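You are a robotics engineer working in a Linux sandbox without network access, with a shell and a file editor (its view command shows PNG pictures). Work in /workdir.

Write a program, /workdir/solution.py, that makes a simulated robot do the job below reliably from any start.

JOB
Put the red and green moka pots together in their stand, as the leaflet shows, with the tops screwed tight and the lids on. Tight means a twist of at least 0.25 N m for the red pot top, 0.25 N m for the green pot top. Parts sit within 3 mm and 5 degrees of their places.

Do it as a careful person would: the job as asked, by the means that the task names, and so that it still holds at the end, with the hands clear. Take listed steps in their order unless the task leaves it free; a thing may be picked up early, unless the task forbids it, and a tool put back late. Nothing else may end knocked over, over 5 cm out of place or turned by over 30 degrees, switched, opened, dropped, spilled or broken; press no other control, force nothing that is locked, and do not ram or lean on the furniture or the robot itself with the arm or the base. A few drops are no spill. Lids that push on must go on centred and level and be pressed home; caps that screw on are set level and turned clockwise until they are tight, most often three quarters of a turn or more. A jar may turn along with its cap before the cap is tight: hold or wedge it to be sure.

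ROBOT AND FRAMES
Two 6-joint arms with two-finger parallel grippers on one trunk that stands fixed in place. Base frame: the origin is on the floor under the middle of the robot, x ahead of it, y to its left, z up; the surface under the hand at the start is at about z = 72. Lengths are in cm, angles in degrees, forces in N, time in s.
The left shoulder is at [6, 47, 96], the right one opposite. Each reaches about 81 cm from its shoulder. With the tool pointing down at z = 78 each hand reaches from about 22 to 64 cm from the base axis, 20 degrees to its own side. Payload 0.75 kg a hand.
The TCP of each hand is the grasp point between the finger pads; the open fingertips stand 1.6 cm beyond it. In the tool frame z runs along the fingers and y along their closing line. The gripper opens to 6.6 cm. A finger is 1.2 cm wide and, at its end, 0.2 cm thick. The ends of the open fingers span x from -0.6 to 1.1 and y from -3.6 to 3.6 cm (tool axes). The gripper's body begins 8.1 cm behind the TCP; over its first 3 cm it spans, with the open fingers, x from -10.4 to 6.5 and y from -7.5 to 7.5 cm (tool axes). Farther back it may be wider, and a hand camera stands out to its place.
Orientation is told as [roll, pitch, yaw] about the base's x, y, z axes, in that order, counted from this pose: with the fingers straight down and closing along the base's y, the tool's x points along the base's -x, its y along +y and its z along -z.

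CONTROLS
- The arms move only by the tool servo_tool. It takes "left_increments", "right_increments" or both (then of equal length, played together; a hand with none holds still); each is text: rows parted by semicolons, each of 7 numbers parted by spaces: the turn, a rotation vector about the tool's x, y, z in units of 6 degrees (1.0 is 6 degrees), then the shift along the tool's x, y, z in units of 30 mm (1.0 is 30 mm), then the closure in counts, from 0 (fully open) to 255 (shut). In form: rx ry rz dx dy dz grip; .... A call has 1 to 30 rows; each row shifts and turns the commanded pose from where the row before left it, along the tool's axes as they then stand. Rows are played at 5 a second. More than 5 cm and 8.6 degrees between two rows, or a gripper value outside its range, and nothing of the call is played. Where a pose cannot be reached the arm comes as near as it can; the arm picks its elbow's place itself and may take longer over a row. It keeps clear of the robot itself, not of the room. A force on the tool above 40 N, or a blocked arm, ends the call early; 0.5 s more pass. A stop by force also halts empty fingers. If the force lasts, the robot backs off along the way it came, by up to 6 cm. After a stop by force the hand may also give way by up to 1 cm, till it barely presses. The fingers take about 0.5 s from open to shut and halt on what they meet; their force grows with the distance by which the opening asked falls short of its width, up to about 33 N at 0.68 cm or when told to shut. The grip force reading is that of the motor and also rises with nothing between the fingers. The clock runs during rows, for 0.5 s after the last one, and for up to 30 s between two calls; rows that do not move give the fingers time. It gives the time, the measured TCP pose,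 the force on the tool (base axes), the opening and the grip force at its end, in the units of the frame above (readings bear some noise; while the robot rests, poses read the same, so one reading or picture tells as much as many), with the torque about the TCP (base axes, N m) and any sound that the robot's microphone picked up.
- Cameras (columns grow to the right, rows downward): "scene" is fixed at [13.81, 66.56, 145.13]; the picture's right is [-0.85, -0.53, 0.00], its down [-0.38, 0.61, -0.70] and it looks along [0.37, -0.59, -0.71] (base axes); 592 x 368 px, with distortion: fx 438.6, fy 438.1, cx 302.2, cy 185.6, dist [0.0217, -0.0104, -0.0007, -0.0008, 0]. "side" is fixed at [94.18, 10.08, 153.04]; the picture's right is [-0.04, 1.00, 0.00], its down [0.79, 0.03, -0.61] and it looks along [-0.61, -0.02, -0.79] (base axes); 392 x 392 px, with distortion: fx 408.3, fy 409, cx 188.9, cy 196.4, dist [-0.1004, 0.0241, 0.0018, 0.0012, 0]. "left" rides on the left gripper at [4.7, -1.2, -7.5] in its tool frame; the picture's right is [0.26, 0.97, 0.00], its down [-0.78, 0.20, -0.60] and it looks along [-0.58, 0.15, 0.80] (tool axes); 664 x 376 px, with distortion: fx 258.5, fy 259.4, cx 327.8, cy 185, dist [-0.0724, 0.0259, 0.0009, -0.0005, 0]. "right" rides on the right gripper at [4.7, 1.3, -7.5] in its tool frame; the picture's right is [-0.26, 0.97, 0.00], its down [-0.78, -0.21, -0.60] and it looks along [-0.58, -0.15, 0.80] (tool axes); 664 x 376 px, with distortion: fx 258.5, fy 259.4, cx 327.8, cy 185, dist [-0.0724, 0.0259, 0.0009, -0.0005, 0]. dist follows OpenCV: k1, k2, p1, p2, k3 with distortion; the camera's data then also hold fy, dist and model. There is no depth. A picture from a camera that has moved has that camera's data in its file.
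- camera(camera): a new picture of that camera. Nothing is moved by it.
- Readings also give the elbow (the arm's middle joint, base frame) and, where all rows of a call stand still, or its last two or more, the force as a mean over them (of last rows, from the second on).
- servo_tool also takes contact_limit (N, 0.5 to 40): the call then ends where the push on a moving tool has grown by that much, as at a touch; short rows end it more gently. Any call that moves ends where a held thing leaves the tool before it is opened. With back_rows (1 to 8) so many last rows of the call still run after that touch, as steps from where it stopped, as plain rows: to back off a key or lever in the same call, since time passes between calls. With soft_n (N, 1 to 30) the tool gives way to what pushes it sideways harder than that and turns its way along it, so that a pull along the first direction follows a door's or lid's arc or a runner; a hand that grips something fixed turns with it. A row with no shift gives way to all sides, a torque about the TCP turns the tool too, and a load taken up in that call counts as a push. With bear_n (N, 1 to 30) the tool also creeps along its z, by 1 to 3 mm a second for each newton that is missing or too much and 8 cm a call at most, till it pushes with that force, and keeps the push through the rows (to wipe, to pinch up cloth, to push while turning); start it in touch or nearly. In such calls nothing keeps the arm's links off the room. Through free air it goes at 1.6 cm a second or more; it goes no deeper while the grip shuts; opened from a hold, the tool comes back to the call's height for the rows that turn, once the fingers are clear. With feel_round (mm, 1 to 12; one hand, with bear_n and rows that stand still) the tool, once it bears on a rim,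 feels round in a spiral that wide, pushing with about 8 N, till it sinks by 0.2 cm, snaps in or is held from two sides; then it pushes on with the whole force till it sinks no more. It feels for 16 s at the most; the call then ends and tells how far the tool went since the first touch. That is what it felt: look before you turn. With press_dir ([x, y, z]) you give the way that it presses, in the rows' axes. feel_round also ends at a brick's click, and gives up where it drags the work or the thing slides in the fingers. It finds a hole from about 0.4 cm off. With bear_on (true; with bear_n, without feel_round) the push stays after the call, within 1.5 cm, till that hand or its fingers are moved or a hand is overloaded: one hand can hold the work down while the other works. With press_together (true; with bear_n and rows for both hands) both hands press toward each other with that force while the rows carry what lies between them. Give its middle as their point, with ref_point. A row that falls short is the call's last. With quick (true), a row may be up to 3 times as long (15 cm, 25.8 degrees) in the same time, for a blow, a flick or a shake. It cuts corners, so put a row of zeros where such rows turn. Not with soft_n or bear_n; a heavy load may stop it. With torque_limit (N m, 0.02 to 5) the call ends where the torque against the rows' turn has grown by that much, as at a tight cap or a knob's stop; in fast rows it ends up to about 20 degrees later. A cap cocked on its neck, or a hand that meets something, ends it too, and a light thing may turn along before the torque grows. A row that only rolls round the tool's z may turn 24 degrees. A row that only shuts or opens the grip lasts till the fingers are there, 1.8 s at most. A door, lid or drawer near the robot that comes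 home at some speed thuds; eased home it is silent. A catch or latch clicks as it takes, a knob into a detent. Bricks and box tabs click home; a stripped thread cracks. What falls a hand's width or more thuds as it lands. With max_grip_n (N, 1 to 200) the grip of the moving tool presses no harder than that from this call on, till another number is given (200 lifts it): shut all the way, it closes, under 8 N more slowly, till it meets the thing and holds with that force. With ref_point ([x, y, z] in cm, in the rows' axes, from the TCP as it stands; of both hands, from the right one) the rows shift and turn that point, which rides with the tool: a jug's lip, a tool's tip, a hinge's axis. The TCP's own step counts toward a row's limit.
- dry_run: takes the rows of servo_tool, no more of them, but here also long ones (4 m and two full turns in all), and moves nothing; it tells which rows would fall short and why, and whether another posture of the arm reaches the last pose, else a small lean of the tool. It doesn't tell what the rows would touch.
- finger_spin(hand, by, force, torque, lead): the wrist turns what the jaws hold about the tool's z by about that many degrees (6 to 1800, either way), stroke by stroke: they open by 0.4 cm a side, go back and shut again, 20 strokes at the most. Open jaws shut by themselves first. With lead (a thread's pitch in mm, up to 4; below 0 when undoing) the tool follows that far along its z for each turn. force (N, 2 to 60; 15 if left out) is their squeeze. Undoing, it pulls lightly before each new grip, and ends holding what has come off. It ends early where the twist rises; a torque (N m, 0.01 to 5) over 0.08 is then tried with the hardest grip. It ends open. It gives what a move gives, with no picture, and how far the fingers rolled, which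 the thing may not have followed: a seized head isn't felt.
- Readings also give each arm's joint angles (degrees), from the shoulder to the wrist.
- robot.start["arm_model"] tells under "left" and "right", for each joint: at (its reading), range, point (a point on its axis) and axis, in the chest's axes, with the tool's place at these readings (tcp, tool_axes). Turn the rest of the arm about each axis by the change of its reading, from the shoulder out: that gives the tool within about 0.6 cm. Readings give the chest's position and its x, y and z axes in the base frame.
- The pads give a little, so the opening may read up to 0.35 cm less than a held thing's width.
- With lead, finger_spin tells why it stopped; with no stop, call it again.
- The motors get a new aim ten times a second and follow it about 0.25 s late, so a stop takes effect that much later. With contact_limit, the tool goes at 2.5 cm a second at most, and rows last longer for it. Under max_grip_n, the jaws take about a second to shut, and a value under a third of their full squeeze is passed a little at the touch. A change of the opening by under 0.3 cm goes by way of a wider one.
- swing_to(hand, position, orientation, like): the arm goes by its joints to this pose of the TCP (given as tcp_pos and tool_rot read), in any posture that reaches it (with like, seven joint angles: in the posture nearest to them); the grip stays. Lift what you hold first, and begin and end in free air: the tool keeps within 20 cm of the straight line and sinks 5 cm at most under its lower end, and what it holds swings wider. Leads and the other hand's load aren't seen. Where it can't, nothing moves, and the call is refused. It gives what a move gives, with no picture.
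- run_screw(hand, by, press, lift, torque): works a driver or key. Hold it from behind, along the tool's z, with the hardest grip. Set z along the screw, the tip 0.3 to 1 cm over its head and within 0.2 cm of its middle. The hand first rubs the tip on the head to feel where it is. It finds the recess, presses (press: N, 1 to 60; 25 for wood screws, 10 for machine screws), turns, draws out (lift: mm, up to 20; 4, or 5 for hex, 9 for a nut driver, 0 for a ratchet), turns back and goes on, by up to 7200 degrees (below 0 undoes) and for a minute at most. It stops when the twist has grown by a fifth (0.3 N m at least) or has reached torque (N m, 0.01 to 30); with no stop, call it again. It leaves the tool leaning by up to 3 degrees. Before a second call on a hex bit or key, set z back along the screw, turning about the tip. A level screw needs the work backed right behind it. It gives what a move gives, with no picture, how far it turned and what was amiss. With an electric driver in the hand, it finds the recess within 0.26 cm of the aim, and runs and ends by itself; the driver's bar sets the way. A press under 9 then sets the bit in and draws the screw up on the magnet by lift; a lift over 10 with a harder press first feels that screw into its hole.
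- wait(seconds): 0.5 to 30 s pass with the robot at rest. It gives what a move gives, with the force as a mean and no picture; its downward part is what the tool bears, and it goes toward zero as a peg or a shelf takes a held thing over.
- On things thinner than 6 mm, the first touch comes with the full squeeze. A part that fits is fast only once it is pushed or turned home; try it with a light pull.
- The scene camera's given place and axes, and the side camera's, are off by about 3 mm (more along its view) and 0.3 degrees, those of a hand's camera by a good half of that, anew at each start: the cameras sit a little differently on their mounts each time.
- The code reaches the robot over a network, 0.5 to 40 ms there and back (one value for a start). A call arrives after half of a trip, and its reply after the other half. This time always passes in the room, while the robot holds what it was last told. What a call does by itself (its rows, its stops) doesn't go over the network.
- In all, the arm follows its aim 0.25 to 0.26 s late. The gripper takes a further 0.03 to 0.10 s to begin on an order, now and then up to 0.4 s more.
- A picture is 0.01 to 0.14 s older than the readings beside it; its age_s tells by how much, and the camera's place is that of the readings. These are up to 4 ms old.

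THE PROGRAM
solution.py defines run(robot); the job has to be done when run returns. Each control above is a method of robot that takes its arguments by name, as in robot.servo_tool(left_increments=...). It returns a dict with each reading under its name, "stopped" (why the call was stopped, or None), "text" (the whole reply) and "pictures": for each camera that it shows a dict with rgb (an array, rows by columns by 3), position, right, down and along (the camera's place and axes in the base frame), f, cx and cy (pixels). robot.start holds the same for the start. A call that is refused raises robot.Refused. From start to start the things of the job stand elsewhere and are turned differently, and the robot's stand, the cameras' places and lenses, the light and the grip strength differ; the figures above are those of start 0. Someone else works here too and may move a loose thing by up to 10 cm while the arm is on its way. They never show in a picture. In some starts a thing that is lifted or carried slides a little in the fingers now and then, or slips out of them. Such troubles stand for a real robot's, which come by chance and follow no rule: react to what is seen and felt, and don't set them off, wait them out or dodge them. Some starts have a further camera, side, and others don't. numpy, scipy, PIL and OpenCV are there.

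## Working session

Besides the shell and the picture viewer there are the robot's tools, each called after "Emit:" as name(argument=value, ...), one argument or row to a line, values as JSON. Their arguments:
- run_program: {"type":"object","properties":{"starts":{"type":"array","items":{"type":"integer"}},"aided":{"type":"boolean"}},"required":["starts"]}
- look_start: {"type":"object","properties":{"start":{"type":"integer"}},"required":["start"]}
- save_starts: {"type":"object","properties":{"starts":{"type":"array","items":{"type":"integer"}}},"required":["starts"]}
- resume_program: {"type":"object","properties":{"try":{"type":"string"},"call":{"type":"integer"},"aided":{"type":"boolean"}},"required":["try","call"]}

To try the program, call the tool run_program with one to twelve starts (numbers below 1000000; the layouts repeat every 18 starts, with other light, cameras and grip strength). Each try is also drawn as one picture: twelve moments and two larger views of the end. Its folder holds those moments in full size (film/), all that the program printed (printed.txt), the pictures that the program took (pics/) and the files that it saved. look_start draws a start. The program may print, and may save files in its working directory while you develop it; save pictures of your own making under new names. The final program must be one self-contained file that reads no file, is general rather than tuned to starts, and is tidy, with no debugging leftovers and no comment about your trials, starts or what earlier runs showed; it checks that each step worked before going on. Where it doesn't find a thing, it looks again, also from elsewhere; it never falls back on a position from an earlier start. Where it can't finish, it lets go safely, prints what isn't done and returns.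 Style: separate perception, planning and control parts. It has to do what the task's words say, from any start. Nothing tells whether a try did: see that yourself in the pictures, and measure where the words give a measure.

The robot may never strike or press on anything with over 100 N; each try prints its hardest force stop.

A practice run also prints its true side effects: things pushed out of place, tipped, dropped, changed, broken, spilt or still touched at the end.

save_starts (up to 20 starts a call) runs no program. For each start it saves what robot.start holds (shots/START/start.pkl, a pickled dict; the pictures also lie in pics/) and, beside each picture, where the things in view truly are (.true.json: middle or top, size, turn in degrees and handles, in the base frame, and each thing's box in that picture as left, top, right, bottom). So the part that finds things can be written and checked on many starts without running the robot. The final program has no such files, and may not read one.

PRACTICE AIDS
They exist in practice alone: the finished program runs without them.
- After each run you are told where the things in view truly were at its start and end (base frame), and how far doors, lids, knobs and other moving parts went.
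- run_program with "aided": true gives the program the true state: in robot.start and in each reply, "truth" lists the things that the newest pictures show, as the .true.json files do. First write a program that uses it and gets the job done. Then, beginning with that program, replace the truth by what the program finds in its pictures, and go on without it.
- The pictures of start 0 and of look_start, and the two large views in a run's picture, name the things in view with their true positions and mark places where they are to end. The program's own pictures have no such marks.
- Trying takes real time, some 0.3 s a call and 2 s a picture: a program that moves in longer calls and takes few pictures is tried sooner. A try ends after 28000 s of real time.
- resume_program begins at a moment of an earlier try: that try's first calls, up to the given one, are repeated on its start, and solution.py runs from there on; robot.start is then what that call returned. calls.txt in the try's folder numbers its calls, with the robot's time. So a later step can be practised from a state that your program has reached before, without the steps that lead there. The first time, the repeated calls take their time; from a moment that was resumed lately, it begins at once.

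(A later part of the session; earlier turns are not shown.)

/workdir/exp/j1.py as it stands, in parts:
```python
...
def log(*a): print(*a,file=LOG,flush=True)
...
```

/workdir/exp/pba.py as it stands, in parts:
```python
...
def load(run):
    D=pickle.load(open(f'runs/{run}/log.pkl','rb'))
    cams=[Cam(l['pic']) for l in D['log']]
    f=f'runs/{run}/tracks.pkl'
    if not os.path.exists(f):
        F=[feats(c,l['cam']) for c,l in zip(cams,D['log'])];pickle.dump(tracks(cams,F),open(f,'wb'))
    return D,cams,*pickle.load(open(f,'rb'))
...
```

```bash
cd /workdir && cat > exp/stk.py <<'E'
import pickle,sys,glob
for r in sys.argv[2:]:
  for d in sorted(glob.glob(f'/workdir/runs/{r}*')):
    D=pickle.load(open(d+'/log.pkl','rb'));print(d)
    sz=sys.argv[1]
    names=[f'{sz} boiler',f'{sz} filled funnel',f'{sz} gasket',f'{sz} filter plate',('green' if sz=='small' else 'red')+' pot top']
    last=None
    for e in D['log']:
        T=e['truth']
        if names[0] not in T: continue
        b=T[names[0]]['centre']
        if T[names[0]]['foot_top_z'][0]<74.4: continue
        s=' | '.join('%s z%s t%s y%s'%([round(T[n]['centre'][i]-b[i],1) for i in (0,1)],T[n]['foot_top_z'],T[n]['tilt'],T[n]['yaw']) if n in T and abs(T[n]['centre'][0]-b[0])<2.5 and abs(T[n]['centre'][1]-b[1])<2.5 else '-' for n in names)
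        if s!=last: print(e['n'],s)
        last=s
E
python3 exp/stk.py small 038_start152 038_start159 038_start160
```

```text
/workdir/runs/038_start152
142 [0.0, 0.0] z[77.7, 83.1] t1 y-161.0 | - | - | - | -
177 [0.0, 0.0] z[74.7, 80.1] t0 y-161.0 | - | - | - | -
265 [0.0, 0.0] z[74.7, 80.2] t1 y-162.0 | [0.1, -0.1] z[76.3, 81.1] t3 y128.0 | - | - | -
274 [0.0, 0.0] z[74.7, 80.1] t0 y-162.0 | [0.1, 0.0] z[75.7, 80.2] t0 y131.0 | - | - | -
416 [0.0, 0.0] z[74.7, 80.1] t0 y-162.0 | [0.1, -0.1] z[75.7, 80.2] t0 y131.0 | [0.2, -0.1] z[79.8, 81.0] t4 y137.0 | - | -
518 [0.0, 0.0] z[74.7, 80.1] t0 y-162.0 | [0.0, 0.0] z[75.7, 80.2] t0 y131.0 | [0.0, 0.0] z[79.8, 80.6] t0 y140.0 | [0.4, 0.1] z[80.2, 82.0] t10 y-73.0 | -
629 [0.0, 0.0] z[74.7, 80.1] t0 y-162.0 | [0.0, 0.0] z[75.7, 80.2] t0 y131.0 | [0.0, 0.0] z[79.8, 80.6] t0 y140.0 | [0.4, 0.1] z[80.2, 82.0] t9 y-74.0 | -
728 [0.0, 0.0] z[74.7, 80.1] t0 y-162.0 | [0.1, 0.1] z[75.7, 80.2] t0 y131.0 | [0.0, 0.0] z[79.8, 80.6] t0 y139.0 | [0.4, 0.2] z[80.2, 82.0] t9 y-74.0 | -
770 [0.0, 0.0] z[74.7, 80.1] t0 y-162.0 | [0.1, 0.1] z[75.7, 80.2] t0 y131.0 | [0.0, 0.0] z[79.8, 80.6] t0 y139.0 | [0.4, 0.1] z[80.2, 82.0] t9 y-74.0 | -
878 [0.0, 0.0] z[74.7, 80.1] t0 y-162.0 | [0.0, 0.1] z[75.7, 80.2] t0 y132.0 | [-0.1, 0.1] z[79.8, 80.6] t0 y141.0 | [0.2, 0.2] z[80.2, 82.0] t8 y-73.0 | -
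907 [0.0, 0.0] z[74.7, 80.1] t0 y-162.0 | [0.0, 0.1] z[75.7, 80.2] t0 y132.0 | [0.0, 0.0] z[79.8, 80.6] t0 y142.0 | [0.2, 0.1] z[80.3, 81.9] t6 y-75.0 | [-0.8, 1.4] z[79.2, 85.6] t0 y-59.0
961 [0.0, 0.0] z[74.7, 80.1] t0 y-169.0 | [0.0, 0.0] z[75.7, 80.2] t0 y125.0 | [0.0, 0.0] z[79.8, 80.7] t0 y135.0 | [0.2, 0.0] z[80.6, 81.8] t0 y-83.0 | [-1.4, 0.7] z[79.0, 85.4] t0 y-25.0
1012 [0.0, 0.0] z[74.7, 80.1] t0 y131.0 | [0.0, 0.0] z[75.7, 80.3] t1 y61.0 | [-0.1, 0.0] z[79.7, 80.7] t2 y65.0 | [0.0, -0.2] z[80.6, 81.8] t0 y-155.0 | [0.8, 1.3] z[78.9, 85.3] t0 y-120.0
1065 [0.0, 0.0] z[74.7, 80.1] t0 y12.0 | [0.1, 0.1] z[75.7, 80.2] t0 y-58.0 | [0.1, 0.1] z[79.8, 80.6] t0 y-58.0 | [0.0, 0.0] z[80.4, 81.6] t0 y79.0 | [-0.9, -1.3] z[78.9, 85.3] t0 y57.0
1123 [0.0, 0.0] z[74.7, 80.1] t0 y-43.0 | [0.0, 0.0] z[75.7, 80.2] t0 y-113.0 | [0.0, 0.0] z[79.8, 80.6] t0 y-113.0 | [-0.1, 0.0] z[80.4, 81.6] t0 y23.0 | [0.8, 1.4] z[78.8, 85.2] t0 y-119.0
1171 [0.0, 0.0] z[74.7, 80.1] t0 y15.0 | [0.0, 0.1] z[75.7, 80.2] t0 y-56.0 | [0.0, 0.1] z[79.8, 80.6] t0 y-56.0 | [-0.1, 0.0] z[80.4, 81.6] t0 y81.0 | [-0.8, 1.4] z[78.8, 85.2] t0 y-62.0
1205 [0.0, 0.0] z[74.7, 80.1] t0 y-11.0 | [0.0, 0.0] z[75.7, 80.2] t0 y-82.0 | [0.0, 0.1] z[79.8, 80.6] t0 y-82.0 | [0.0, 0.0] z[80.4, 81.6] t0 y54.0 | [0.0, 1.6] z[78.8, 85.2] t0 y-88.0
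1245 [0.0, 0.0] z[74.7, 80.1] t0 y-11.0 | [0.1, 0.0] z[75.7, 80.2] t0 y-82.0 | [0.1, 0.1] z[79.8, 80.6] t0 y-82.0 | [0.0, 0.0] z[80.4, 81.6] t0 y54.0 | [0.0, 1.6] z[78.8, 85.2] t0 y-88.0
1292 [0.0, 0.0] z[74.7, 80.1] t0 y-12.0 | [0.1, 0.1] z[75.7, 80.2] t0 y-82.0 | [0.1, 0.1] z[79.8, 80.6] t0 y-82.0 | [0.0, 0.0] z[80.4, 81.6] t0 y54.0 | [0.0, 1.6] z[78.8, 85.2] t0 y-88.0
/workdir/runs/038_start159
122 [0.0, 0.0] z[77.9, 83.4] t1 y-94.0 | - | - | - | -
165 [0.0, 0.0] z[74.7, 80.1] t0 y-94.0 | - | - | - | -
262 [0.0, 0.0] z[74.7, 80.1] t0 y-94.0 | [0.0, 0.1] z[76.4, 80.9] t1 y-77.0 | - | - | -
270 [0.0, 0.0] z[74.7, 80.1] t0 y-95.0 | [0.0, 0.0] z[75.7, 80.2] t0 y-73.0 | - | - | -
359 [0.0, 0.0] z[74.7, 80.1] t0 y-95.0 | [0.0, 0.0] z[75.7, 80.2] t0 y-74.0 | - | - | -
388 [0.0, 0.0] z[74.7, 80.1] t0 y-95.0 | [0.0, -0.1] z[75.7, 80.2] t0 y-74.0 | [0.1, -0.3] z[79.6, 81.2] t7 y-99.0 | - | -
401 [0.0, 0.0] z[74.7, 80.1] t0 y-95.0 | [0.0, 0.0] z[75.7, 80.2] t0 y-74.0 | [0.2, -0.2] z[79.6, 81.3] t7 y-99.0 | - | -
406 [0.0, 0.0] z[74.7, 80.1] t0 y-95.0 | [0.0, 0.0] z[75.7, 80.2] t0 y-74.0 | - | - | -
427 [0.0, 0.0] z[74.7, 80.1] t0 y-95.0 | [0.1, 0.0] z[75.7, 80.2] t0 y-74.0 | [0.1, -0.1] z[79.7, 81.0] t4 y-100.0 | - | -
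477 [0.0, 0.0] z[74.7, 80.1] t0 y-95.0 | [0.1, 0.0] z[75.7, 80.2] t0 y-74.0 | [0.1, -0.1] z[79.7, 80.9] t3 y-100.0 | - | -
525 [0.0, 0.0] z[74.7, 80.1] t0 y-95.0 | [0.0, 0.0] z[75.7, 80.2] t0 y-74.0 | [0.1, -0.1] z[79.8, 80.6] t0 y-100.0 | [0.2, -0.2] z[80.3, 81.9] t5 y-92.0 | -
648 [0.0, 0.0] z[74.7, 80.1] t0 y-95.0 | [0.0, 0.0] z[75.7, 80.2] t0 y-74.0 | [0.0, 0.0] z[79.8, 80.6] t0 y-100.0 | [0.2, -0.2] z[80.3, 81.9] t5 y-92.0 | -
691 [0.0, 0.0] z[74.7, 80.1] t0 y-95.0 | [0.0, 0.0] z[75.7, 80.2] t0 y-74.0 | [0.0, 0.0] z[79.8, 80.6] t0 y-100.0 | [0.1, -0.2] z[80.3, 81.9] t5 y-92.0 | -
748 [0.0, 0.0] z[74.7, 80.1] t0 y-95.0 | [0.0, 0.0] z[75.7, 80.2] t0 y-74.0 | [0.0, -0.1] z[79.8, 80.6] t0 y-100.0 | [0.2, -0.2] z[80.3, 81.9] t5 y-92.0 | -
789 [0.0, 0.0] z[74.7, 80.1] t0 y-95.0 | [0.0, 0.1] z[75.7, 80.2] t0 y-74.0 | [0.0, 0.0] z[79.8, 80.6] t0 y-100.0 | [0.2, -0.1] z[80.3, 81.9] t5 y-92.0 | -
792 [0.0, 0.0] z[74.7, 80.1] t0 y-95.0 | [0.0, 0.1] z[75.7, 80.2] t0 y-74.0 | [0.0, 0.0] z[79.8, 80.6] t0 y-100.0 | [0.1, -0.1] z[80.3, 81.9] t5 y-92.0 | -
824 [0.0, 0.0] z[74.7, 80.1] t0 y-95.0 | [0.0, 0.1] z[75.7, 80.2] t0 y-74.0 | [0.0, 0.0] z[79.8, 80.6] t0 y-100.0 | [0.2, -0.1] z[80.3, 81.9] t5 y-92.0 | -
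833 [0.0, 0.0] z[74.7, 80.1] t0 y-95.0 | [0.0, 0.1] z[75.7, 80.2] t0 y-74.0 | [0.0, 0.0] z[79.8, 80.6] t0 y-100.0 | [0.1, -0.1] z[80.3, 81.9] t5 y-92.0 | -
859 [0.0, 0.0] z[74.7, 80.1] t0 y-95.0 | [0.0, 0.0] z[75.7, 80.2] t0 y-74.0 | [0.0, 0.0] z[79.8, 80.6] t0 y-100.0 | [0.1, -0.2] z[80.3, 81.9] t4 y-93.0 | [-1.5, 0.3] z[79.2, 85.6] t0 y-10.0
899 [0.0, 0.0] z[74.7, 80.1] t0 y-97.0 | [0.0, 0.1] z[75.7, 80.2] t0 y-76.0 | [0.0, 0.1] z[79.8, 80.6] t0 y-102.0 | [0.1, -0.1] z[80.3, 81.9] t4 y-95.0 | [0.8, -1.4] z[79.0, 85.4] t0 y121.0
956 [0.0, 0.0] z[74.7, 80.1] t0 y-104.0 | [0.0, 0.0] z[75.7, 80.2] t0 y-84.0 | [0.0, 0.0] z[79.8, 80.6] t0 y-114.0 | [0.0, -0.1] z[80.4, 81.6] t0 y-108.0 | [-0.1, 1.5] z[78.9, 85.3] t0 y-85.0
1012 [0.0, 0.0] z[74.7, 80.1] t0 y175.0 | [0.0, 0.1] z[75.7, 80.2] t0 y-164.0 | [0.0, 0.1] z[79.8, 80.6] t0 y166.0 | [0.0, 0.0] z[80.4, 81.6] t0 y172.0 | [-0.2, -1.6] z[78.8, 85.2] t0 y81.0
1062 [0.0, 0.0] z[74.7, 80.1] t0 y2.0 | [0.0, -0.1] z[75.7, 80.2] t0 y22.0 | [0.0, -0.1] z[79.8, 80.6] t0 y-7.0 | [0.1, 0.0] z[80.4, 81.6] t0 y-2.0 | [0.1, 1.6] z[78.8, 85.2] t0 y-93.0
1145 [0.0, 0.0] z[74.7, 80.1] t0 y2.0 | [0.0, -0.1] z[75.7, 80.2] t0 y22.0 | [0.0, -0.1] z[79.8, 80.6] t0 y-7.0 | [0.1, 0.0] z[80.4, 81.6] t0 y-2.0 | [0.1, 1.5] z[78.8, 85.2] t0 y-93.0
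/workdir/runs/038_start160
134 [0.0, 0.0] z[77.7, 83.1] t1 y-17.0 | - | - | - | -
164 [0.0, 0.0] z[74.7, 80.1] t0 y-17.0 | - | - | - | -
275 [0.0, 0.0] z[74.7, 80.1] t0 y-17.0 | [0.0, 0.0] z[76.4, 81.0] t2 y163.0 | - | - | -
283 [0.0, 0.0] z[74.7, 80.1] t0 y-17.0 | [0.1, -0.1] z[75.7, 80.2] t0 y165.0 | - | - | -
358 [0.0, 0.0] z[74.7, 80.1] t0 y-17.0 | [0.0, 0.0] z[75.7, 80.2] t0 y165.0 | - | - | -
393 [0.0, 0.0] z[74.7, 80.1] t0 y-18.0 | [0.0, 0.1] z[75.7, 80.2] t0 y164.0 | [0.0, 0.0] z[79.8, 80.6] t0 y-94.0 | - | -
475 [0.0, 0.0] z[74.7, 80.1] t0 y-19.0 | [0.1, 0.1] z[75.7, 80.2] t0 y163.0 | [0.1, 0.0] z[79.8, 80.6] t0 y-94.0 | [0.1, 0.1] z[80.4, 81.6] t0 y-93.0 | -
601 [0.0, 0.0] z[74.7, 80.1] t0 y-19.0 | [0.1, 0.1] z[75.7, 80.2] t0 y163.0 | [0.1, 0.1] z[79.8, 80.6] t0 y-94.0 | [0.1, 0.1] z[80.4, 81.6] t0 y-93.0 | -
641 [0.0, 0.0] z[74.7, 80.1] t0 y-18.0 | [0.0, 0.0] z[75.7, 80.2] t0 y163.0 | [0.1, 0.0] z[79.8, 80.6] t0 y-94.0 | [0.1, 0.1] z[80.4, 81.6] t0 y-93.0 | -
698 [0.0, 0.0] z[74.7, 80.1] t0 y-17.0 | [0.1, 0.1] z[75.7, 80.2] t0 y165.0 | [0.1, 0.0] z[79.8, 80.6] t0 y-92.0 | [0.1, 0.1] z[80.4, 81.6] t0 y-91.0 | -
738 [0.0, 0.0] z[74.7, 80.1] t0 y-17.0 | [0.1, 0.0] z[75.7, 80.2] t0 y165.0 | [0.1, 0.0] z[79.8, 80.6] t0 y-92.0 | [0.1, 0.1] z[80.4, 81.6] t0 y-91.0 | -
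792 [0.0, 0.0] z[74.7, 80.1] t0 y-17.0 | [0.0, 0.0] z[75.7, 80.2] t0 y165.0 | [0.0, 0.0] z[79.8, 80.6] t0 y-92.0 | [0.0, 0.0] z[80.4, 81.6] t0 y-91.0 | [1.0, -1.3] z[79.2, 85.6] t0 y130.0
829 [0.0, 0.0] z[74.7, 80.1] t0 y-20.0 | [0.0, 0.0] z[75.7, 80.2] t0 y162.0 | [0.0, 0.0] z[79.8, 80.6] t0 y-95.0 | [0.0, 0.0] z[80.4, 81.6] t0 y-94.0 | [1.5, -0.5] z[79.0, 85.4] t0 y163.0
862 [0.0, 0.0] z[74.7, 80.1] t0 y-23.0 | [0.0, 0.1] z[75.7, 80.2] t0 y158.0 | [-0.1, 0.1] z[79.8, 80.6] t0 y-99.0 | [-0.1, 0.2] z[80.4, 81.6] t0 y-98.0 | [-0.9, 1.4] z[78.8, 85.2] t0 y-58.0
916 [0.0, 0.0] z[74.7, 80.1] t0 y38.0 | [-0.1, 0.1] z[75.7, 80.2] t0 y-142.0 | [-0.1, 0.1] z[79.8, 80.6] t0 y-43.0 | [-0.2, 0.1] z[80.4, 81.6] t0 y-42.0 | [-1.5, 0.7] z[78.8, 85.2] t0 y-25.0
954 [0.0, 0.0] z[74.7, 80.1] t0 y-24.0 | [0.0, 0.1] z[75.7, 80.2] t0 y155.0 | [0.0, 0.0] z[79.8, 80.6] t0 y-106.0 | [0.0, 0.1] z[80.4, 81.6] t0 y-105.0 | [-0.1, 1.6] z[78.8, 85.2] t0 y-88.0
1048 [0.0, 0.0] z[74.7, 80.1] t0 y-24.0 | [0.0, 0.0] z[75.7, 80.2] t0 y155.0 | [0.0, 0.0] z[79.8, 80.6] t0 y-106.0 | [0.0, 0.1] z[80.4, 81.6] t0 y-105.0 | [-0.1, 1.6] z[78.8, 85.2] t0 y-88.0
```

```bash
cd /workdir && ls runs | cut -c1-3 | uniq -c | tr '\n' ' '; cat > exp/cock.py <<'E'
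# plate/gasket tilt just before the top comes, and the final thread angle
import pickle,sys,glob
for d in sorted(sum((glob.glob(f'/workdir/runs/{r}*') for r in sys.argv[1:]),[])):
    try: D=pickle.load(open(d+'/log.pkl','rb'))
    except Exception as e: continue
    for sz,top,z in (('large','red pot top',79),('small','green pot top',78.3)):
        b,g,p=f'{sz} boiler',f'{sz} gasket',f'{sz} filter plate'
        tot=0;last=None;pre=None;gpre=None;first=None
        for e in D['log']:
            T=e['truth']
            if not all(n in T for n in (b,g,p,top)): continue
            near=lambda n,r=2:abs(T[n]['centre'][0]-T[b]['centre'][0])<r and abs(T[n]['centre'][1]-T[b]['centre'][1])<r
            if near(g) and T[g]['foot_top_z'][0]<z+2 and not (near(p) and T[p]['foot_top_z'][0]<z+2.8): gpre=T[g]['tilt']
            if z<T[top]['foot_top_z'][0]<z+1.3 and near(top):
                r=(T[b]['yaw']-T[top]['yaw'])%360
                if last is not None: tot+=(r-last+15)%360-15
                else: first=(T[g]['tilt'],T[p]['tilt'],T[p]['foot_top_z'],T[top]['foot_top_z'][0],T[top]['tilt'])
                last=r
            elif last is None and near(p): pre=(T[g]['tilt'],T[p]['tilt'])
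        if last is not None: print(d[-12:],sz,'gasket',gpre,'pre',pre,'first',first,'end',tot,'<<<' if tot<560 else '')
    del D
E
for r in 029 030 031 033 034 036 037 038; do python3 exp/cock.py $r; done 2>&1 | awk '{print}' > /tmp/cock.txt; wc -l /tmp/cock.txt; grep -v "gasket 0 pre (0, 0) first (0, 0" /tmp/cock.txt; echo; grep "<<<" /tmp/cock.txt
```

```text
      1 003       3 004       1 005       1 006       1 007       1 008       1 009       1 010       1 011       1 012       1 013       1 014       1 015       1 016       1 017       9 018      10 019       1 020       2 021       1 022       2 023       4 024       4 025       6 026       9 027      12 028       9 029      10 030      10 031      10 032       8 033       8 034       7 035       8 036      12 037      12 038 80 /tmp/cock.txt
031_start103 large gasket 2 pre (0, 0) first (0, 0, [81.2, 82.4], 80.0, 0) end 569.0 
037_start143 small gasket 6 pre (0, 6) first (0, 5, [80.3, 81.9], 79.2, 0) end 575.0 
038_start152 small gasket 4 pre (0, 8) first (0, 6, [80.3, 81.9], 79.2, 0) end 539.0 <<<
038_start153 large gasket 4 pre (0, 0) first (0, 0, [81.2, 82.4], 80.0, 0) end 570.0 
038_start159 small gasket 3 pre (0, 5) first (0, 4, [80.3, 81.9], 79.2, 0) end 540.0 <<<
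038_start161 small gasket 4 pre (0, 0) first (0, 0, [80.4, 81.6], 79.2, 0) end 575.0 

038_start152 small gasket 4 pre (0, 8) first (0, 6, [80.3, 81.9], 79.2, 0) end 539.0 <<<
038_start159 small gasket 3 pre (0, 5) first (0, 4, [80.3, 81.9], 79.2, 0) end 540.0 <<<
```

```bash
cd /workdir && for k in 152 159; do echo == $k; awk '/pick small gasket/{p=1} /pick large top/{p=0} p' runs/038_start$k/log.txt | grep -v "^  rise\|^    grasp" | cut -c1-190 | grep -A12 -i "line_up/measure_base small" | grep -v "^--" | head -70; done
```

```text
== 152
  [53 #393] line_up/measure_base small funnel [44.77  5.02 75.85] d [0.04 0.   0.06] tilt [-0.  0.] sup 0.81 seen 1.00  | true [44.5  5.  75.7] off [0.27 0.02 0.15] t0 y131.0
  settle True 3 [-0.03  0.03 -1.28] [-0.14 -0.09  0.18]
  sink left 0.71 9 [-0.12  0.08] p [44.77  4.94 81.75] F [4.6, -4.7, 11.7] M [0.23, 0.16, 0.0] w 4.45 15.5
  press 8.0 1 p [44.79  4.92 81.75] F [6.7, -6.8, 15.2] M [0.27, 0.1, 0.0] w 4.45 16.4 tilt 3.5
  grip (6.05,) p [44.81  4.93 81.8 ] F [-0.9, 0.2, 1.1] M [0.18, 0.1, -0.03] w 6.04 0.2 
  [54 #416] put_in_place/let_go small gasket [44.85  4.96 80.01] d [-0.05  0.01  0.13] tilt [ 3.1 -1.5] sup 0.82 seen 1.00  | true [44.6  4.9 79.8] off [0.25 0.06 0.21] t4 y137.0
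== step at call 416 t 404 real 276
pick large plate left lean 0 yaw -26 cost 2.4 spot None 
  [55 #418] pick/pick_upright large plate [57.42 22.09 73.95] d [-0.12  0.08 -0.05] tilt [0.3 0.2] sup 0.70 seen 0.90  | true [57.1 22.  73.9] off [0.32 0.09 0.05] t0 y-90.0
  settle True 3 [ 0.03  0.03 -1.35] [ 0.04  0.1  -0.21]
  sink left 0.04 6 [-0.16 -0.03] p [57.62 22.1  75.99] F [4.8, -2.2, 2.1] M [0.06, 0.19, 0.04] w 2.55 0.0
  grip (0.0, 18) p [57.52 22.06 75.97] F [-12.3, 6.1, 2.3] M [-0.01, -0.22, 0.01] w 1.05 15.4 
  [56 #430] measure_hold/measure_hold large plate [57.52 22.12 73.93] d [ 0.1   0.03 -0.01] tilt [-0.3  0.1] sup 0.81 seen 0.49  | true [57.1 22.1 73.9] off [0.42 0.02 0.03] t0 y-89.0
  [61 #484] line_up/measure_base small gasket [45.07  4.96 79.84] d [ 0.19  0.02 -0.05] tilt [ 0.1 -0. ] sup 0.63 seen 0.62  | true [44.6  4.9 79.8] off [0.47 0.06 0.04] t4 y137.0
  settle False 10 [ 0.03  0.14 -0.38] [ 0.21 -0.11 -0.01]
  sink left 0.87 13 [-0.03 -0.1 ] p [44.81  4.76 82.61] F [9.8, 13.1, 11.0] M [-0.27, -0.01, 0.0] w 1.1 16.7
  press 8.0 1 p [44.82  4.75 82.58] F [5.8, 7.1, 16.3] M [-0.11, -0.16, 0.02] w 1.1 16.6 tilt 21.6
  grip (2.6900000000000004,) p [44.39  5.03 82.59] F [7.9, 15.6, 9.6] M [-0.25, 0.08, -0.02] w 2.63 0.1 
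  [62 #518] put_in_place/let_go small plate [45.14  5.22 80.31] d [ 0.03  0.17 -0.17] tilt [-0.   0.3] sup 0.57 seen 1.00  | true [44.8  5.1 80.2] off [0.34 0.12 0.11] t10 y-73.0
== step at call 518 t 496 real 348
== 159
  [46 #331] line_up/measure_base small funnel [40.56 10.85 75.92] d [-0.01  0.01 -0.06] tilt [-0. -0.] sup 0.69 seen 0.89  | true [40.5 11.1 75.7] off [ 0.06 -0.25  0.22] t0 y-73.0
  settle True 2 [-0.04 -0.04 -1.87] [-0.04  0.38 -0.17]
  sink left 0.93 20 [-0.05  0.11] p [40.56 10.77 82.17] F [4.0, -4.1, 8.2] M [0.17, 0.25, 0.03] w 4.45 15.4
!! SETBACK 1 the small gasket didn't go in | lost None
== step at call 357 t 338 real 236
  [47 #359] measure_hold/measure_hold small gasket [44.78 13.63 82.57] d [-0.14  0.18  0.07] tilt [-0.4 -0.9] sup 0.72 seen 0.82  | true [44.9 13.7 81.9] off [-0.12 -0.07  0.67] t5 y-99.0
  [47 #359] line_up/measure_base small funnel [40.54 10.92 75.96] d [-0.02  0.07 -0.02] tilt [-0.  0.] sup 0.66 seen 0.92  | true [40.5 11.1 75.7] off [ 0.04 -0.18  0.26] t0 y-74.0
  settle True 2 [-0.03 -0.01 -1.89] [-0.24  0.32 -0.22]
  sink left 0.89 18 [-0.02  0.08] p [40.67 10.71 82.08] F [0.3, -0.5, 8.8] M [0.28, 0.16, 0.02] w 4.45 16.5
  press 8.0 1 p [40.68 10.71 82.06] F [0.3, 1.0, 13.5] M [0.22, 0.19, 0.02] w 4.45 15.7 tilt 2.0
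  grip (6.05,) p [40.66 10.7  82.05] F [4.5, -6.1, -1.1] M [-0.17, -0.2, 0.01] w 6.01 0.1 
  [48 #388] put_in_place/let_go small gasket [40.73 10.6  80.09] d [ 0.18 -0.23  0.01] tilt [ 3.2 -4.3] sup 0.71 seen 1.00  | true [40.6 10.8 79.6] off [ 0.13 -0.2   0.49] t7 y-99.0
!! SETBACK 2 the small gasket doesn't sit right | lost None
== step at call 388 t 363 real 254
pick small gasket left lean 0 yaw -46 cost 0.0 spot None 
  [49 #390] pick/pick_upright small gasket [40.71 10.66 80.13] d [-0.02  0.05  0.04] tilt [ 3.4 -4.5] sup 0.68 seen 1.00  | true [40.6 10.8 79.6] off [ 0.11 -0.14  0.53] t7 y-99.0
  settle True 0 [-0.04  0.04 -1.72] [-0.27  0.16  0.  ]
  sink left 0.02 8 [-0.04  0.05] p [40.81 10.54 81.93] F [3.0, -2.8, 3.6] M [0.21, 0.22, 0.04] w 6.01 0.0
  grip (0.0, 18) p [40.74 10.69 81.7 ] F [-1.7, 0.7, 3.5] M [-0.03, 0.01, -0.01] w 4.43 16.0 
  [51 #406] line_up/measure_base small funnel [40.58 10.88 76.  ] d [ 0.04 -0.03  0.01] tilt [-0. -0.] sup 0.73 seen 1.00  | true [40.5 11.1 75.7] off [ 0.08 -0.22  0.3 ] t0 y-74.0
  settle True 0 [-0.03 -0.01 -1.93] [-0.07  0.26  0.01]
  sink left 0.76 11 [-0.02  0.08] p [40.58 10.88 81.61] F [-2.6, 2.1, 8.8] M [0.31, 0.22, 0.0] w 4.42 16.1
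  press 8.0 1 p [40.6  10.87 81.6 ] F [2.1, -2.2, 13.1] M [0.32, 0.22, 0.01] w 4.42 16.0 tilt 8.6
  grip (6.02,) p [40.57 10.9  81.6 ] F [5.6, -5.0, -0.1] M [-0.05, -0.06, 0.03] w 6.01 0.1 
  [52 #427] put_in_place/let_go small gasket [40.7  10.77 80.08] d [ 0.1  -0.03 -0.  ] tilt [ 0.4 -2.8] sup 0.72 seen 1.00  | true [40.6 11.  79.7] off [ 0.1  -0.23  0.38] t4 y-100.0
== step at call 427 t 394 real 278
pick large plate left lean 0 yaw -20 cost 2.2 spot None 
  [53 #429] pick/pick_upright large plate [51.73 30.78 74.22] d [ 0.03  0.01 -0.01] tilt [ 0.1 -0.2] sup 0.89 seen 0.89  | true [51.5 31.  73.9] off [ 0.23 -0.22  0.32] t0 y-90.0
  settle True 1 [-0.06  0.03 -2.09] [ 0.42  0.43 -0.27]
  sink left 0.05 7 [0.04 0.02] p [51.73 30.75 76.26] F [-5.5, 1.6, 2.8] M [0.07, 0.25, 0.03] w 2.63 0.0
  grip (0.0, 18) p [51.78 30.8  76.14] F [-8.8, 3.7, 2.9] M [-0.15, -0.18, 0.03] w 1.07 17.3 
  [54 #440] measure_hold/measure_hold large plate [51.74 30.91 74.27] d [0.01 0.12 0.05] tilt [-0.  -0.5] sup 0.97 seen 0.51  | true [51.5 31.1 73.9] off [ 0.24 -0.19  0.37] t0 y-90.0
  [59 #492] line_up/measure_base small gasket [40.7  10.64 80.01] d [-0.01 -0.09 -0.08] tilt [-0.  -0.1] sup 0.57 seen 1.00  | true [40.6 11.  79.7] off [ 0.1  -0.36  0.31] t3 y-100.0
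  settle True 8 [-0.    0.03 -1.76] [ 0.16  0.02 -0.04]
  sink left 0.79 15 [-0.14  0.09] p [40.59 10.83 82.97] F [3.2, -3.2, 7.7] M [0.11, 0.09, -0.01] w 1.07 16.1
  press 8.0 1 p [40.53 10.91 82.82] F [2.6, -2.9, 12.4] M [0.15, 0.25, 0.02] w 1.07 16.4 tilt 16.2
  grip (2.67,) p [40.49 10.95 82.78] F [3.3, -3.0, -0.2] M [-0.21, -0.18, -0.01] w 2.66 0.0 
  [60 #525] put_in_place/let_go small plate [40.78 10.59 80.8 ] d [-0.06  0.04  0.11] tilt [-1.   2.2] sup 0.77 seen 1.00  | true [40.7 10.9 80.3] off [ 0.08 -0.31  0.5 ] t5 y-92.0
== step at call 525 t 479 real 334
```

```bash
cd /workdir && cat src/a2_things.py; sed -n 1,175p src/p_plan.py
```

```text
# ======================================================================================
# The things of the job
# ======================================================================================

SIZES = ("large", "small")  # the red pot and the green pot
KINDS = ("boiler", "funnel", "gasket", "plate", "top", "lid")  # in the leaflet's order


@dataclass(frozen=True)
class Shape:
    """A round part. Heights count from its foot."""
    kind: str
    size: str
    radius: float
    height: float
    rings: tuple        # radius and height of the edges that show from above
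    profile: tuple      # the same for the corners of its side, if it is tall enough to fall over
    seat: float         # height of its foot over the board when it has been set in its place
    entry: float        # how far over its seat it meets the part under it
    held_width: float
    held_height: float  # where the pads touch it
    tip_height: float   # of the fingertips when they hold it
    squeeze: float      # N

    def __str__(self):
        return f"{self.size} {self.kind}"

    @property
    def overlap(self):
        """How far the fingers reach down beside it."""
        return self.height - self.tip_height

    def foot_heights(self, axes):
        """How high the middle of its foot is over what it lies on, for each of these axes."""
        return np.max([radius * norm(axes[..., :2], axis=-1) - height * axes[..., 2]
                       for radius, height in self.profile + self.rings], axis=0)


def pot_shapes(size):
    neck, tall, top = (2.4, 6.2, 7.4) if size == "large" else (2.0, 5.4, 6.4)
    cup, rim = tall - 0.92, tall + 1.5
    return [
        Shape("boiler", size, neck + 0.6, tall, ((neck + 0.02, tall), (neck - 0.22, tall)),
              ((neck + 0.55, 0.05), (neck + 0.6, tall - 2.5), (neck + 0.1, tall - 1.5), (neck + 0.02, tall)),
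              1.5, 0.9, 2 * neck + 1.1, tall - 2.2, tall - 2.8, 20),
        Shape("funnel", size, neck, cup, ((neck + 0.035, cup), (neck - 0.36, cup)),
              ((0.45, 0.0), (0.45, cup - 2.6), (neck - 0.3, cup - 1.7), (neck - 0.25, cup)),
              2.5, 3.0, 2 * neck - 0.15, cup - 0.05, cup - 0.55, 15),
        Shape("gasket", size, neck + 0.25, 0.8, ((neck + 0.27, 0.78), (neck - 0.44, 0.55)), (),
              rim - 0.3, 0.4, 2 * neck + 0.45, 0.5, 0.18, 18),
        Shape("plate", size, neck - 0.15, 1.2, ((neck - 0.15, 0.15),), (),
              rim + 0.3, 0.3, 1.1, 0.85, 0.4, 18),
        Shape("top", size, neck + 0.7, top, ((neck + 0.71, top), (neck + 0.47, top), (0.42, top - 1.2)),
              ((neck + 0.63, 0.0), (neck + 0.63, 1.9), (neck + 0.68, top)),
              rim - 0.85, 1.4, 2 * neck + 1.3, top - 0.3, top - 2.4, 30),
        Shape("lid", size, neck + 0.7, 3.1, ((neck + 0.7, 0.8), (0.57, 3.1)), (),
              rim + top - 2.0, 0.7, 1.5, 2.6, 1.8, 20)]


SHAPES = {(shape.kind, size): shape for size in SIZES for shape in pot_shapes(size)}
HANDLE_LENGTH = 3.2  # beyond a top's rim
COLLAR_HEIGHT = 2.0  # of the wider foot of a top, on which the fingertips can press

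STAND_SIZE, POCKET_FLOOR = (21.0, 8.4, 2.4), 1.5
POCKETS = {"large": (-6.0, 3.07), "small": (6.0, 2.67)}  # place along the stand, radius

BOARD_SIZE = (54.0, 33.0)
HOLDERS = ((5.0, -11.5, 0.0), (-5.0, -11.5, 0.0))  # on the board, for the funnels
RAILS = ((14.0, -11.5, 0.0), (-14.0, -11.5, 0.0))  # on the board, for the filter plates
HOLDER_RADIUS, HOLDER_HEIGHT, RAIL_HEIGHT = 1.5, 1.6, 0.7


# ======================================================================================
# Planning: what is where, and how the hands get there
# ======================================================================================

OPEN_WIDTH, TIP_DEPTH = 6.6, 1.6
FINGERTIP, STANDING = UP * TIP_DEPTH, upright(ORIGIN)
PAD = np.array([(x, 0.0, z) for x in np.linspace(-0.6, 0.7, 9) for z in np.linspace(-2.0, TIP_DEPTH, 25)])
LINE_OF_SIGHT = np.array([-0.35, 0.0, 0.94])  # the part of the picture that the fingers leave free
CAMERA_PLACE = np.array([4.7, 0.0, -7.5])
EASY_REACH = 56.5  # from the shoulder, for a hand that points straight down

# Aim ahead of the board's middle and toward the arm's own side; the hand's height; then in
# degrees its yaw from the arm's heading, its lean and its sideways tilt.
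SURVEY = [(0, 16, 24, 0, -28, 0), (6, 16, 20, 55, -10, 12), (-4, 16, 24, 115, -15, 0),
          (-8, 4, 21, 60, -15, -15), (0, 0, 26, 0, -20, -10), (0, -14, 25, 0, -5, 0),
          (10, -4, 19, 15, 12, 15), (-6, 0, 20, -45, -5, 15), (-4, 14, 25, -120, -10, 10),
          (4, 16, 22, -60, -15, -15), (14, 16, 19, 0, 15, -12)]
SURVEY_SHIFTS = np.array([(0.0, 0.0, 0.0), (-4.0, 5.0, -1.0), (3.0, -5.0, 2.0)])  # for looking again

# The lean in degrees that counts as one unit of trouble, and the trouble of setting a part down on the way.
EASY_LEAN = {"boiler": 12, "funnel": 14, "gasket": 11, "plate": 14, "top": 12, "lid": 16}
RELAY_COST = {"boiler": 4, "funnel": 12, "gasket": 3, "plate": 4, "top": 4, "lid": 3}
STEEPEST_LEAN = rad(49)

# The tilts in degrees at which a fallen part may be let go, and their trouble. From 18 it rocks upright by itself.
# From more it comes to lie, at best with its rim toward the arm, and is taken anew.
POT_TILTS = {0: 0, 9: 3, -9: 3, 18: 10, -18: 10, -90: 40, 90: 55}
TILT_COST = {"boiler": POT_TILTS, "top": POT_TILTS, "funnel": {0: 0, -66: 40, -100: 50, 66: 55, 100: 65, 180: 110}}

# How far from its seat, sideways and in height, a part may seem to be and still count as seated.
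SEATING_PLAY = {"boiler": (0.8, 0.35), "funnel": (0.8, 0.45), "gasket": (0.35, 0.35),
                "plate": (0.4, 0.6), "top": (0.8, 0.6), "lid": (0.6, 0.35)}
POCKET_PLAY = 0.35  # the same for a pot and the middle of its pocket


def cost_of(option):
    return option[0]


def hand_points(opening):
    """Points on the outside of the fingers, the gripper's body and its camera, in the tool frame."""
    depths = (-6.0, -3.7, TIP_DEPTH)
    points = []
    for z in np.linspace(-6.0, TIP_DEPTH, 11):
        front, back, thick = (np.interp(z, depths, v) for v in ((-3.5, -2.9, -0.6), (1.9, 1.9, 0.9), (4, 2.6, 0.3)))
        points += [(x, sign * (opening / 2 + y), z) for x in np.linspace(front, back, 4)
                   for y in (0, thick) for sign in (1, -1)]
    points += [(x, y, -8.1) for x in np.linspace(-10.4, 6.5, 10) for y in np.linspace(-7.5, 7.5, 9)]
    points += [(x, y, -6.8) for x in (3.0, 5.0, 7.0) for y in np.linspace(-3.5, 3.5, 5)]
    return np.array(points)


def hull_points(shape):
    """Points round a part, in its own frame."""
    points = Outline.rings([(shape.radius, 0.0), (shape.radius, shape.rings[0][1]), (0.8, shape.height)], 0.8).points
    if shape.kind == "top":
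        points = np.vstack([points, [(shape.radius + HANDLE_LENGTH, 0, z) for z in (2.0, shape.height)]])
    return points


def open_width(width):
    """How wide the fingers open beside a thing of this width."""
    return min(OPEN_WIDTH, width + 1.5)


def look_height(shape):
    """How far over its grip on a part the hand stops to look at it."""
    return max(3.5, shape.overlap + 2.0)


def upright_grip(shape, lean):
    """Where the leaning hand is when it holds a part that stands at the origin."""
    axes = hand_axes(0.0, lean)
    pad = PAD @ axes.T
    height = shape.tip_height - pad[:, 2].min()
    touching = np.abs(pad[:, 2] + height - shape.held_height) < 0.2
    return Pose(at_height(-pad[touching].mean(0), height), axes)


def fallen_grip(shape, lean):
    """The same for a part that has fallen over. It is held where it can't swing, and a funnel by its rim if it can."""
    axes, height = hand_axes(0.0, lean), shape.height / 2
    if shape.kind == "funnel":
        height = shape.height - 1.3 * (abs(lean) > np.pi / 2)
    return Pose(UP * height - axes[:, 2] * (TIP_DEPTH - 0.6), axes)


def stance(shape, tilt):
    """The pose of a part that rests at the origin with this tilt."""
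    axes = turn([0.0, tilt, 0.0])
    return Pose(at_height(-axes[:, 2] * shape.height / 2, shape.foot_heights(axes[:, 2])), axes)


class Obstacles:
    """Upright cylinders, each as x, y, radius and the height of its top."""

    def __init__(self, cylinders):
        self.cylinders = np.array(cylinders, float).reshape(-1, 4)

    def clearance(self, points):
        x, y, radius, top = self.cylinders[self.cylinders[:, 3] > points[:, 2].min() - 4].T
        gaps = np.maximum(np.hypot(points[:, :1] - x, points[:, 1:2] - y) - radius, points[:, 2:] - top)
        return gaps.min(initial=4.0)

    def headroom(self, points, aside):
        """How far the points are above whatever is under them or within `aside`."""
        x, y, radius, top = self.cylinders.T
        near = np.hypot(points[:, :1] - x, points[:, 1:2] - y) < radius + aside
        return (points[:, 2:] - top)[near].min(initial=np.inf)


class Bench:
    """What is known about the things."""

    def __init__(self, board, stand, parts):
        self.board, self.stand, self.parts, self.placed = board, stand, parts, set()
        self.floor = board.pose.point[2]

    def stack(self, size):
        """The parts of a pot that are in their places, from the bottom up."""
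        return [self.parts[SHAPES[kind, size]] for kind in KINDS if SHAPES[kind, size] in self.placed]

    def loose(self):
        """The parts that aren't in their places yet, in the leaflet's order."""
        return [self.parts[SHAPES[kind, size]] for kind in KINDS for size in SIZES
                if SHAPES[kind, size] not in self.placed]

    def is_due(self, part):
        """Whether a part is the next one of its pot."""
        return KINDS.index(part.shape.kind) == len(self.stack(part.shape.size))

    def doubt(self, size):
        """Has the uppermost part of a pot looked at again. A top stays: it has caught on its boiler."""
        self.placed -= {part.shape for part in self.stack(size)[-1:] if part.shape.kind != "top"}

    def base(self, size):
        """The thing that the next part of a pot goes onto."""
        return ([self.stand] + self.stack(size))[-1]

    def pocket(self, size):
        return self.stand.pose.to_world([POCKETS[size][0], 0, 0])

    def axis(self, size):
        return self.base(size).pose.point if self.stack(size) else self.pocket(size)

    def seat(self, shape):
        return at_height(self.axis(shape.size), self.floor + shape.seat)

    def align_stack(self, size, point):
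        """Moves a pot to where it was seen. If its pocket is elsewhere, the stand has been dragged by that end."""
        if norm((point - self.pocket(size))[:2]) > POCKET_PLAY:
            along = POCKETS[size][0]
            yaw = bearing(along * (point - self.stand.pose.to_world([-2 * along, 0, 0])))
            self.move_stand(upright(point - along * level(yaw), yaw))
        for part in self.stack(size):
            part.pose = upright(at_height(point, part.pose.point[2]), part.pose.yaw)

    def move_stand(self, pose):
        """Moves the stand, and with it the pots if their pockets are then elsewhere."""
        turned = pose.yaw - self.stand.pose.yaw
        self.stand.pose = upright(at_height(pose.point, self.floor), pose.yaw)
        for shape in self.placed:
            part, pocket = self.parts[shape], self.pocket(shape.size)
            if norm((part.pose.point - pocket)[:2]) > POCKET_PLAY:
                part.pose = upright(at_height(pocket, part.pose.point[2]), part.pose.yaw + turned)

    def settle(self, part):
        """Counts a part as placed if it sits right on its seat. Tells whether it does."""
        shape, seat, middle = part.shape, self.seat(part.shape), part.middle
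        misses = norm((middle - seat)[:2]), abs(part.pose.point[2] - seat[2])
        if np.greater(misses, SEATING_PLAY[shape.kind]).any() or part.pose.tilt > rad(4.5):
            return False
        part.pose = upright(seat, part.pose.yaw)
        self.placed.add(shape)
        self.align_stack(shape.size, middle)
```

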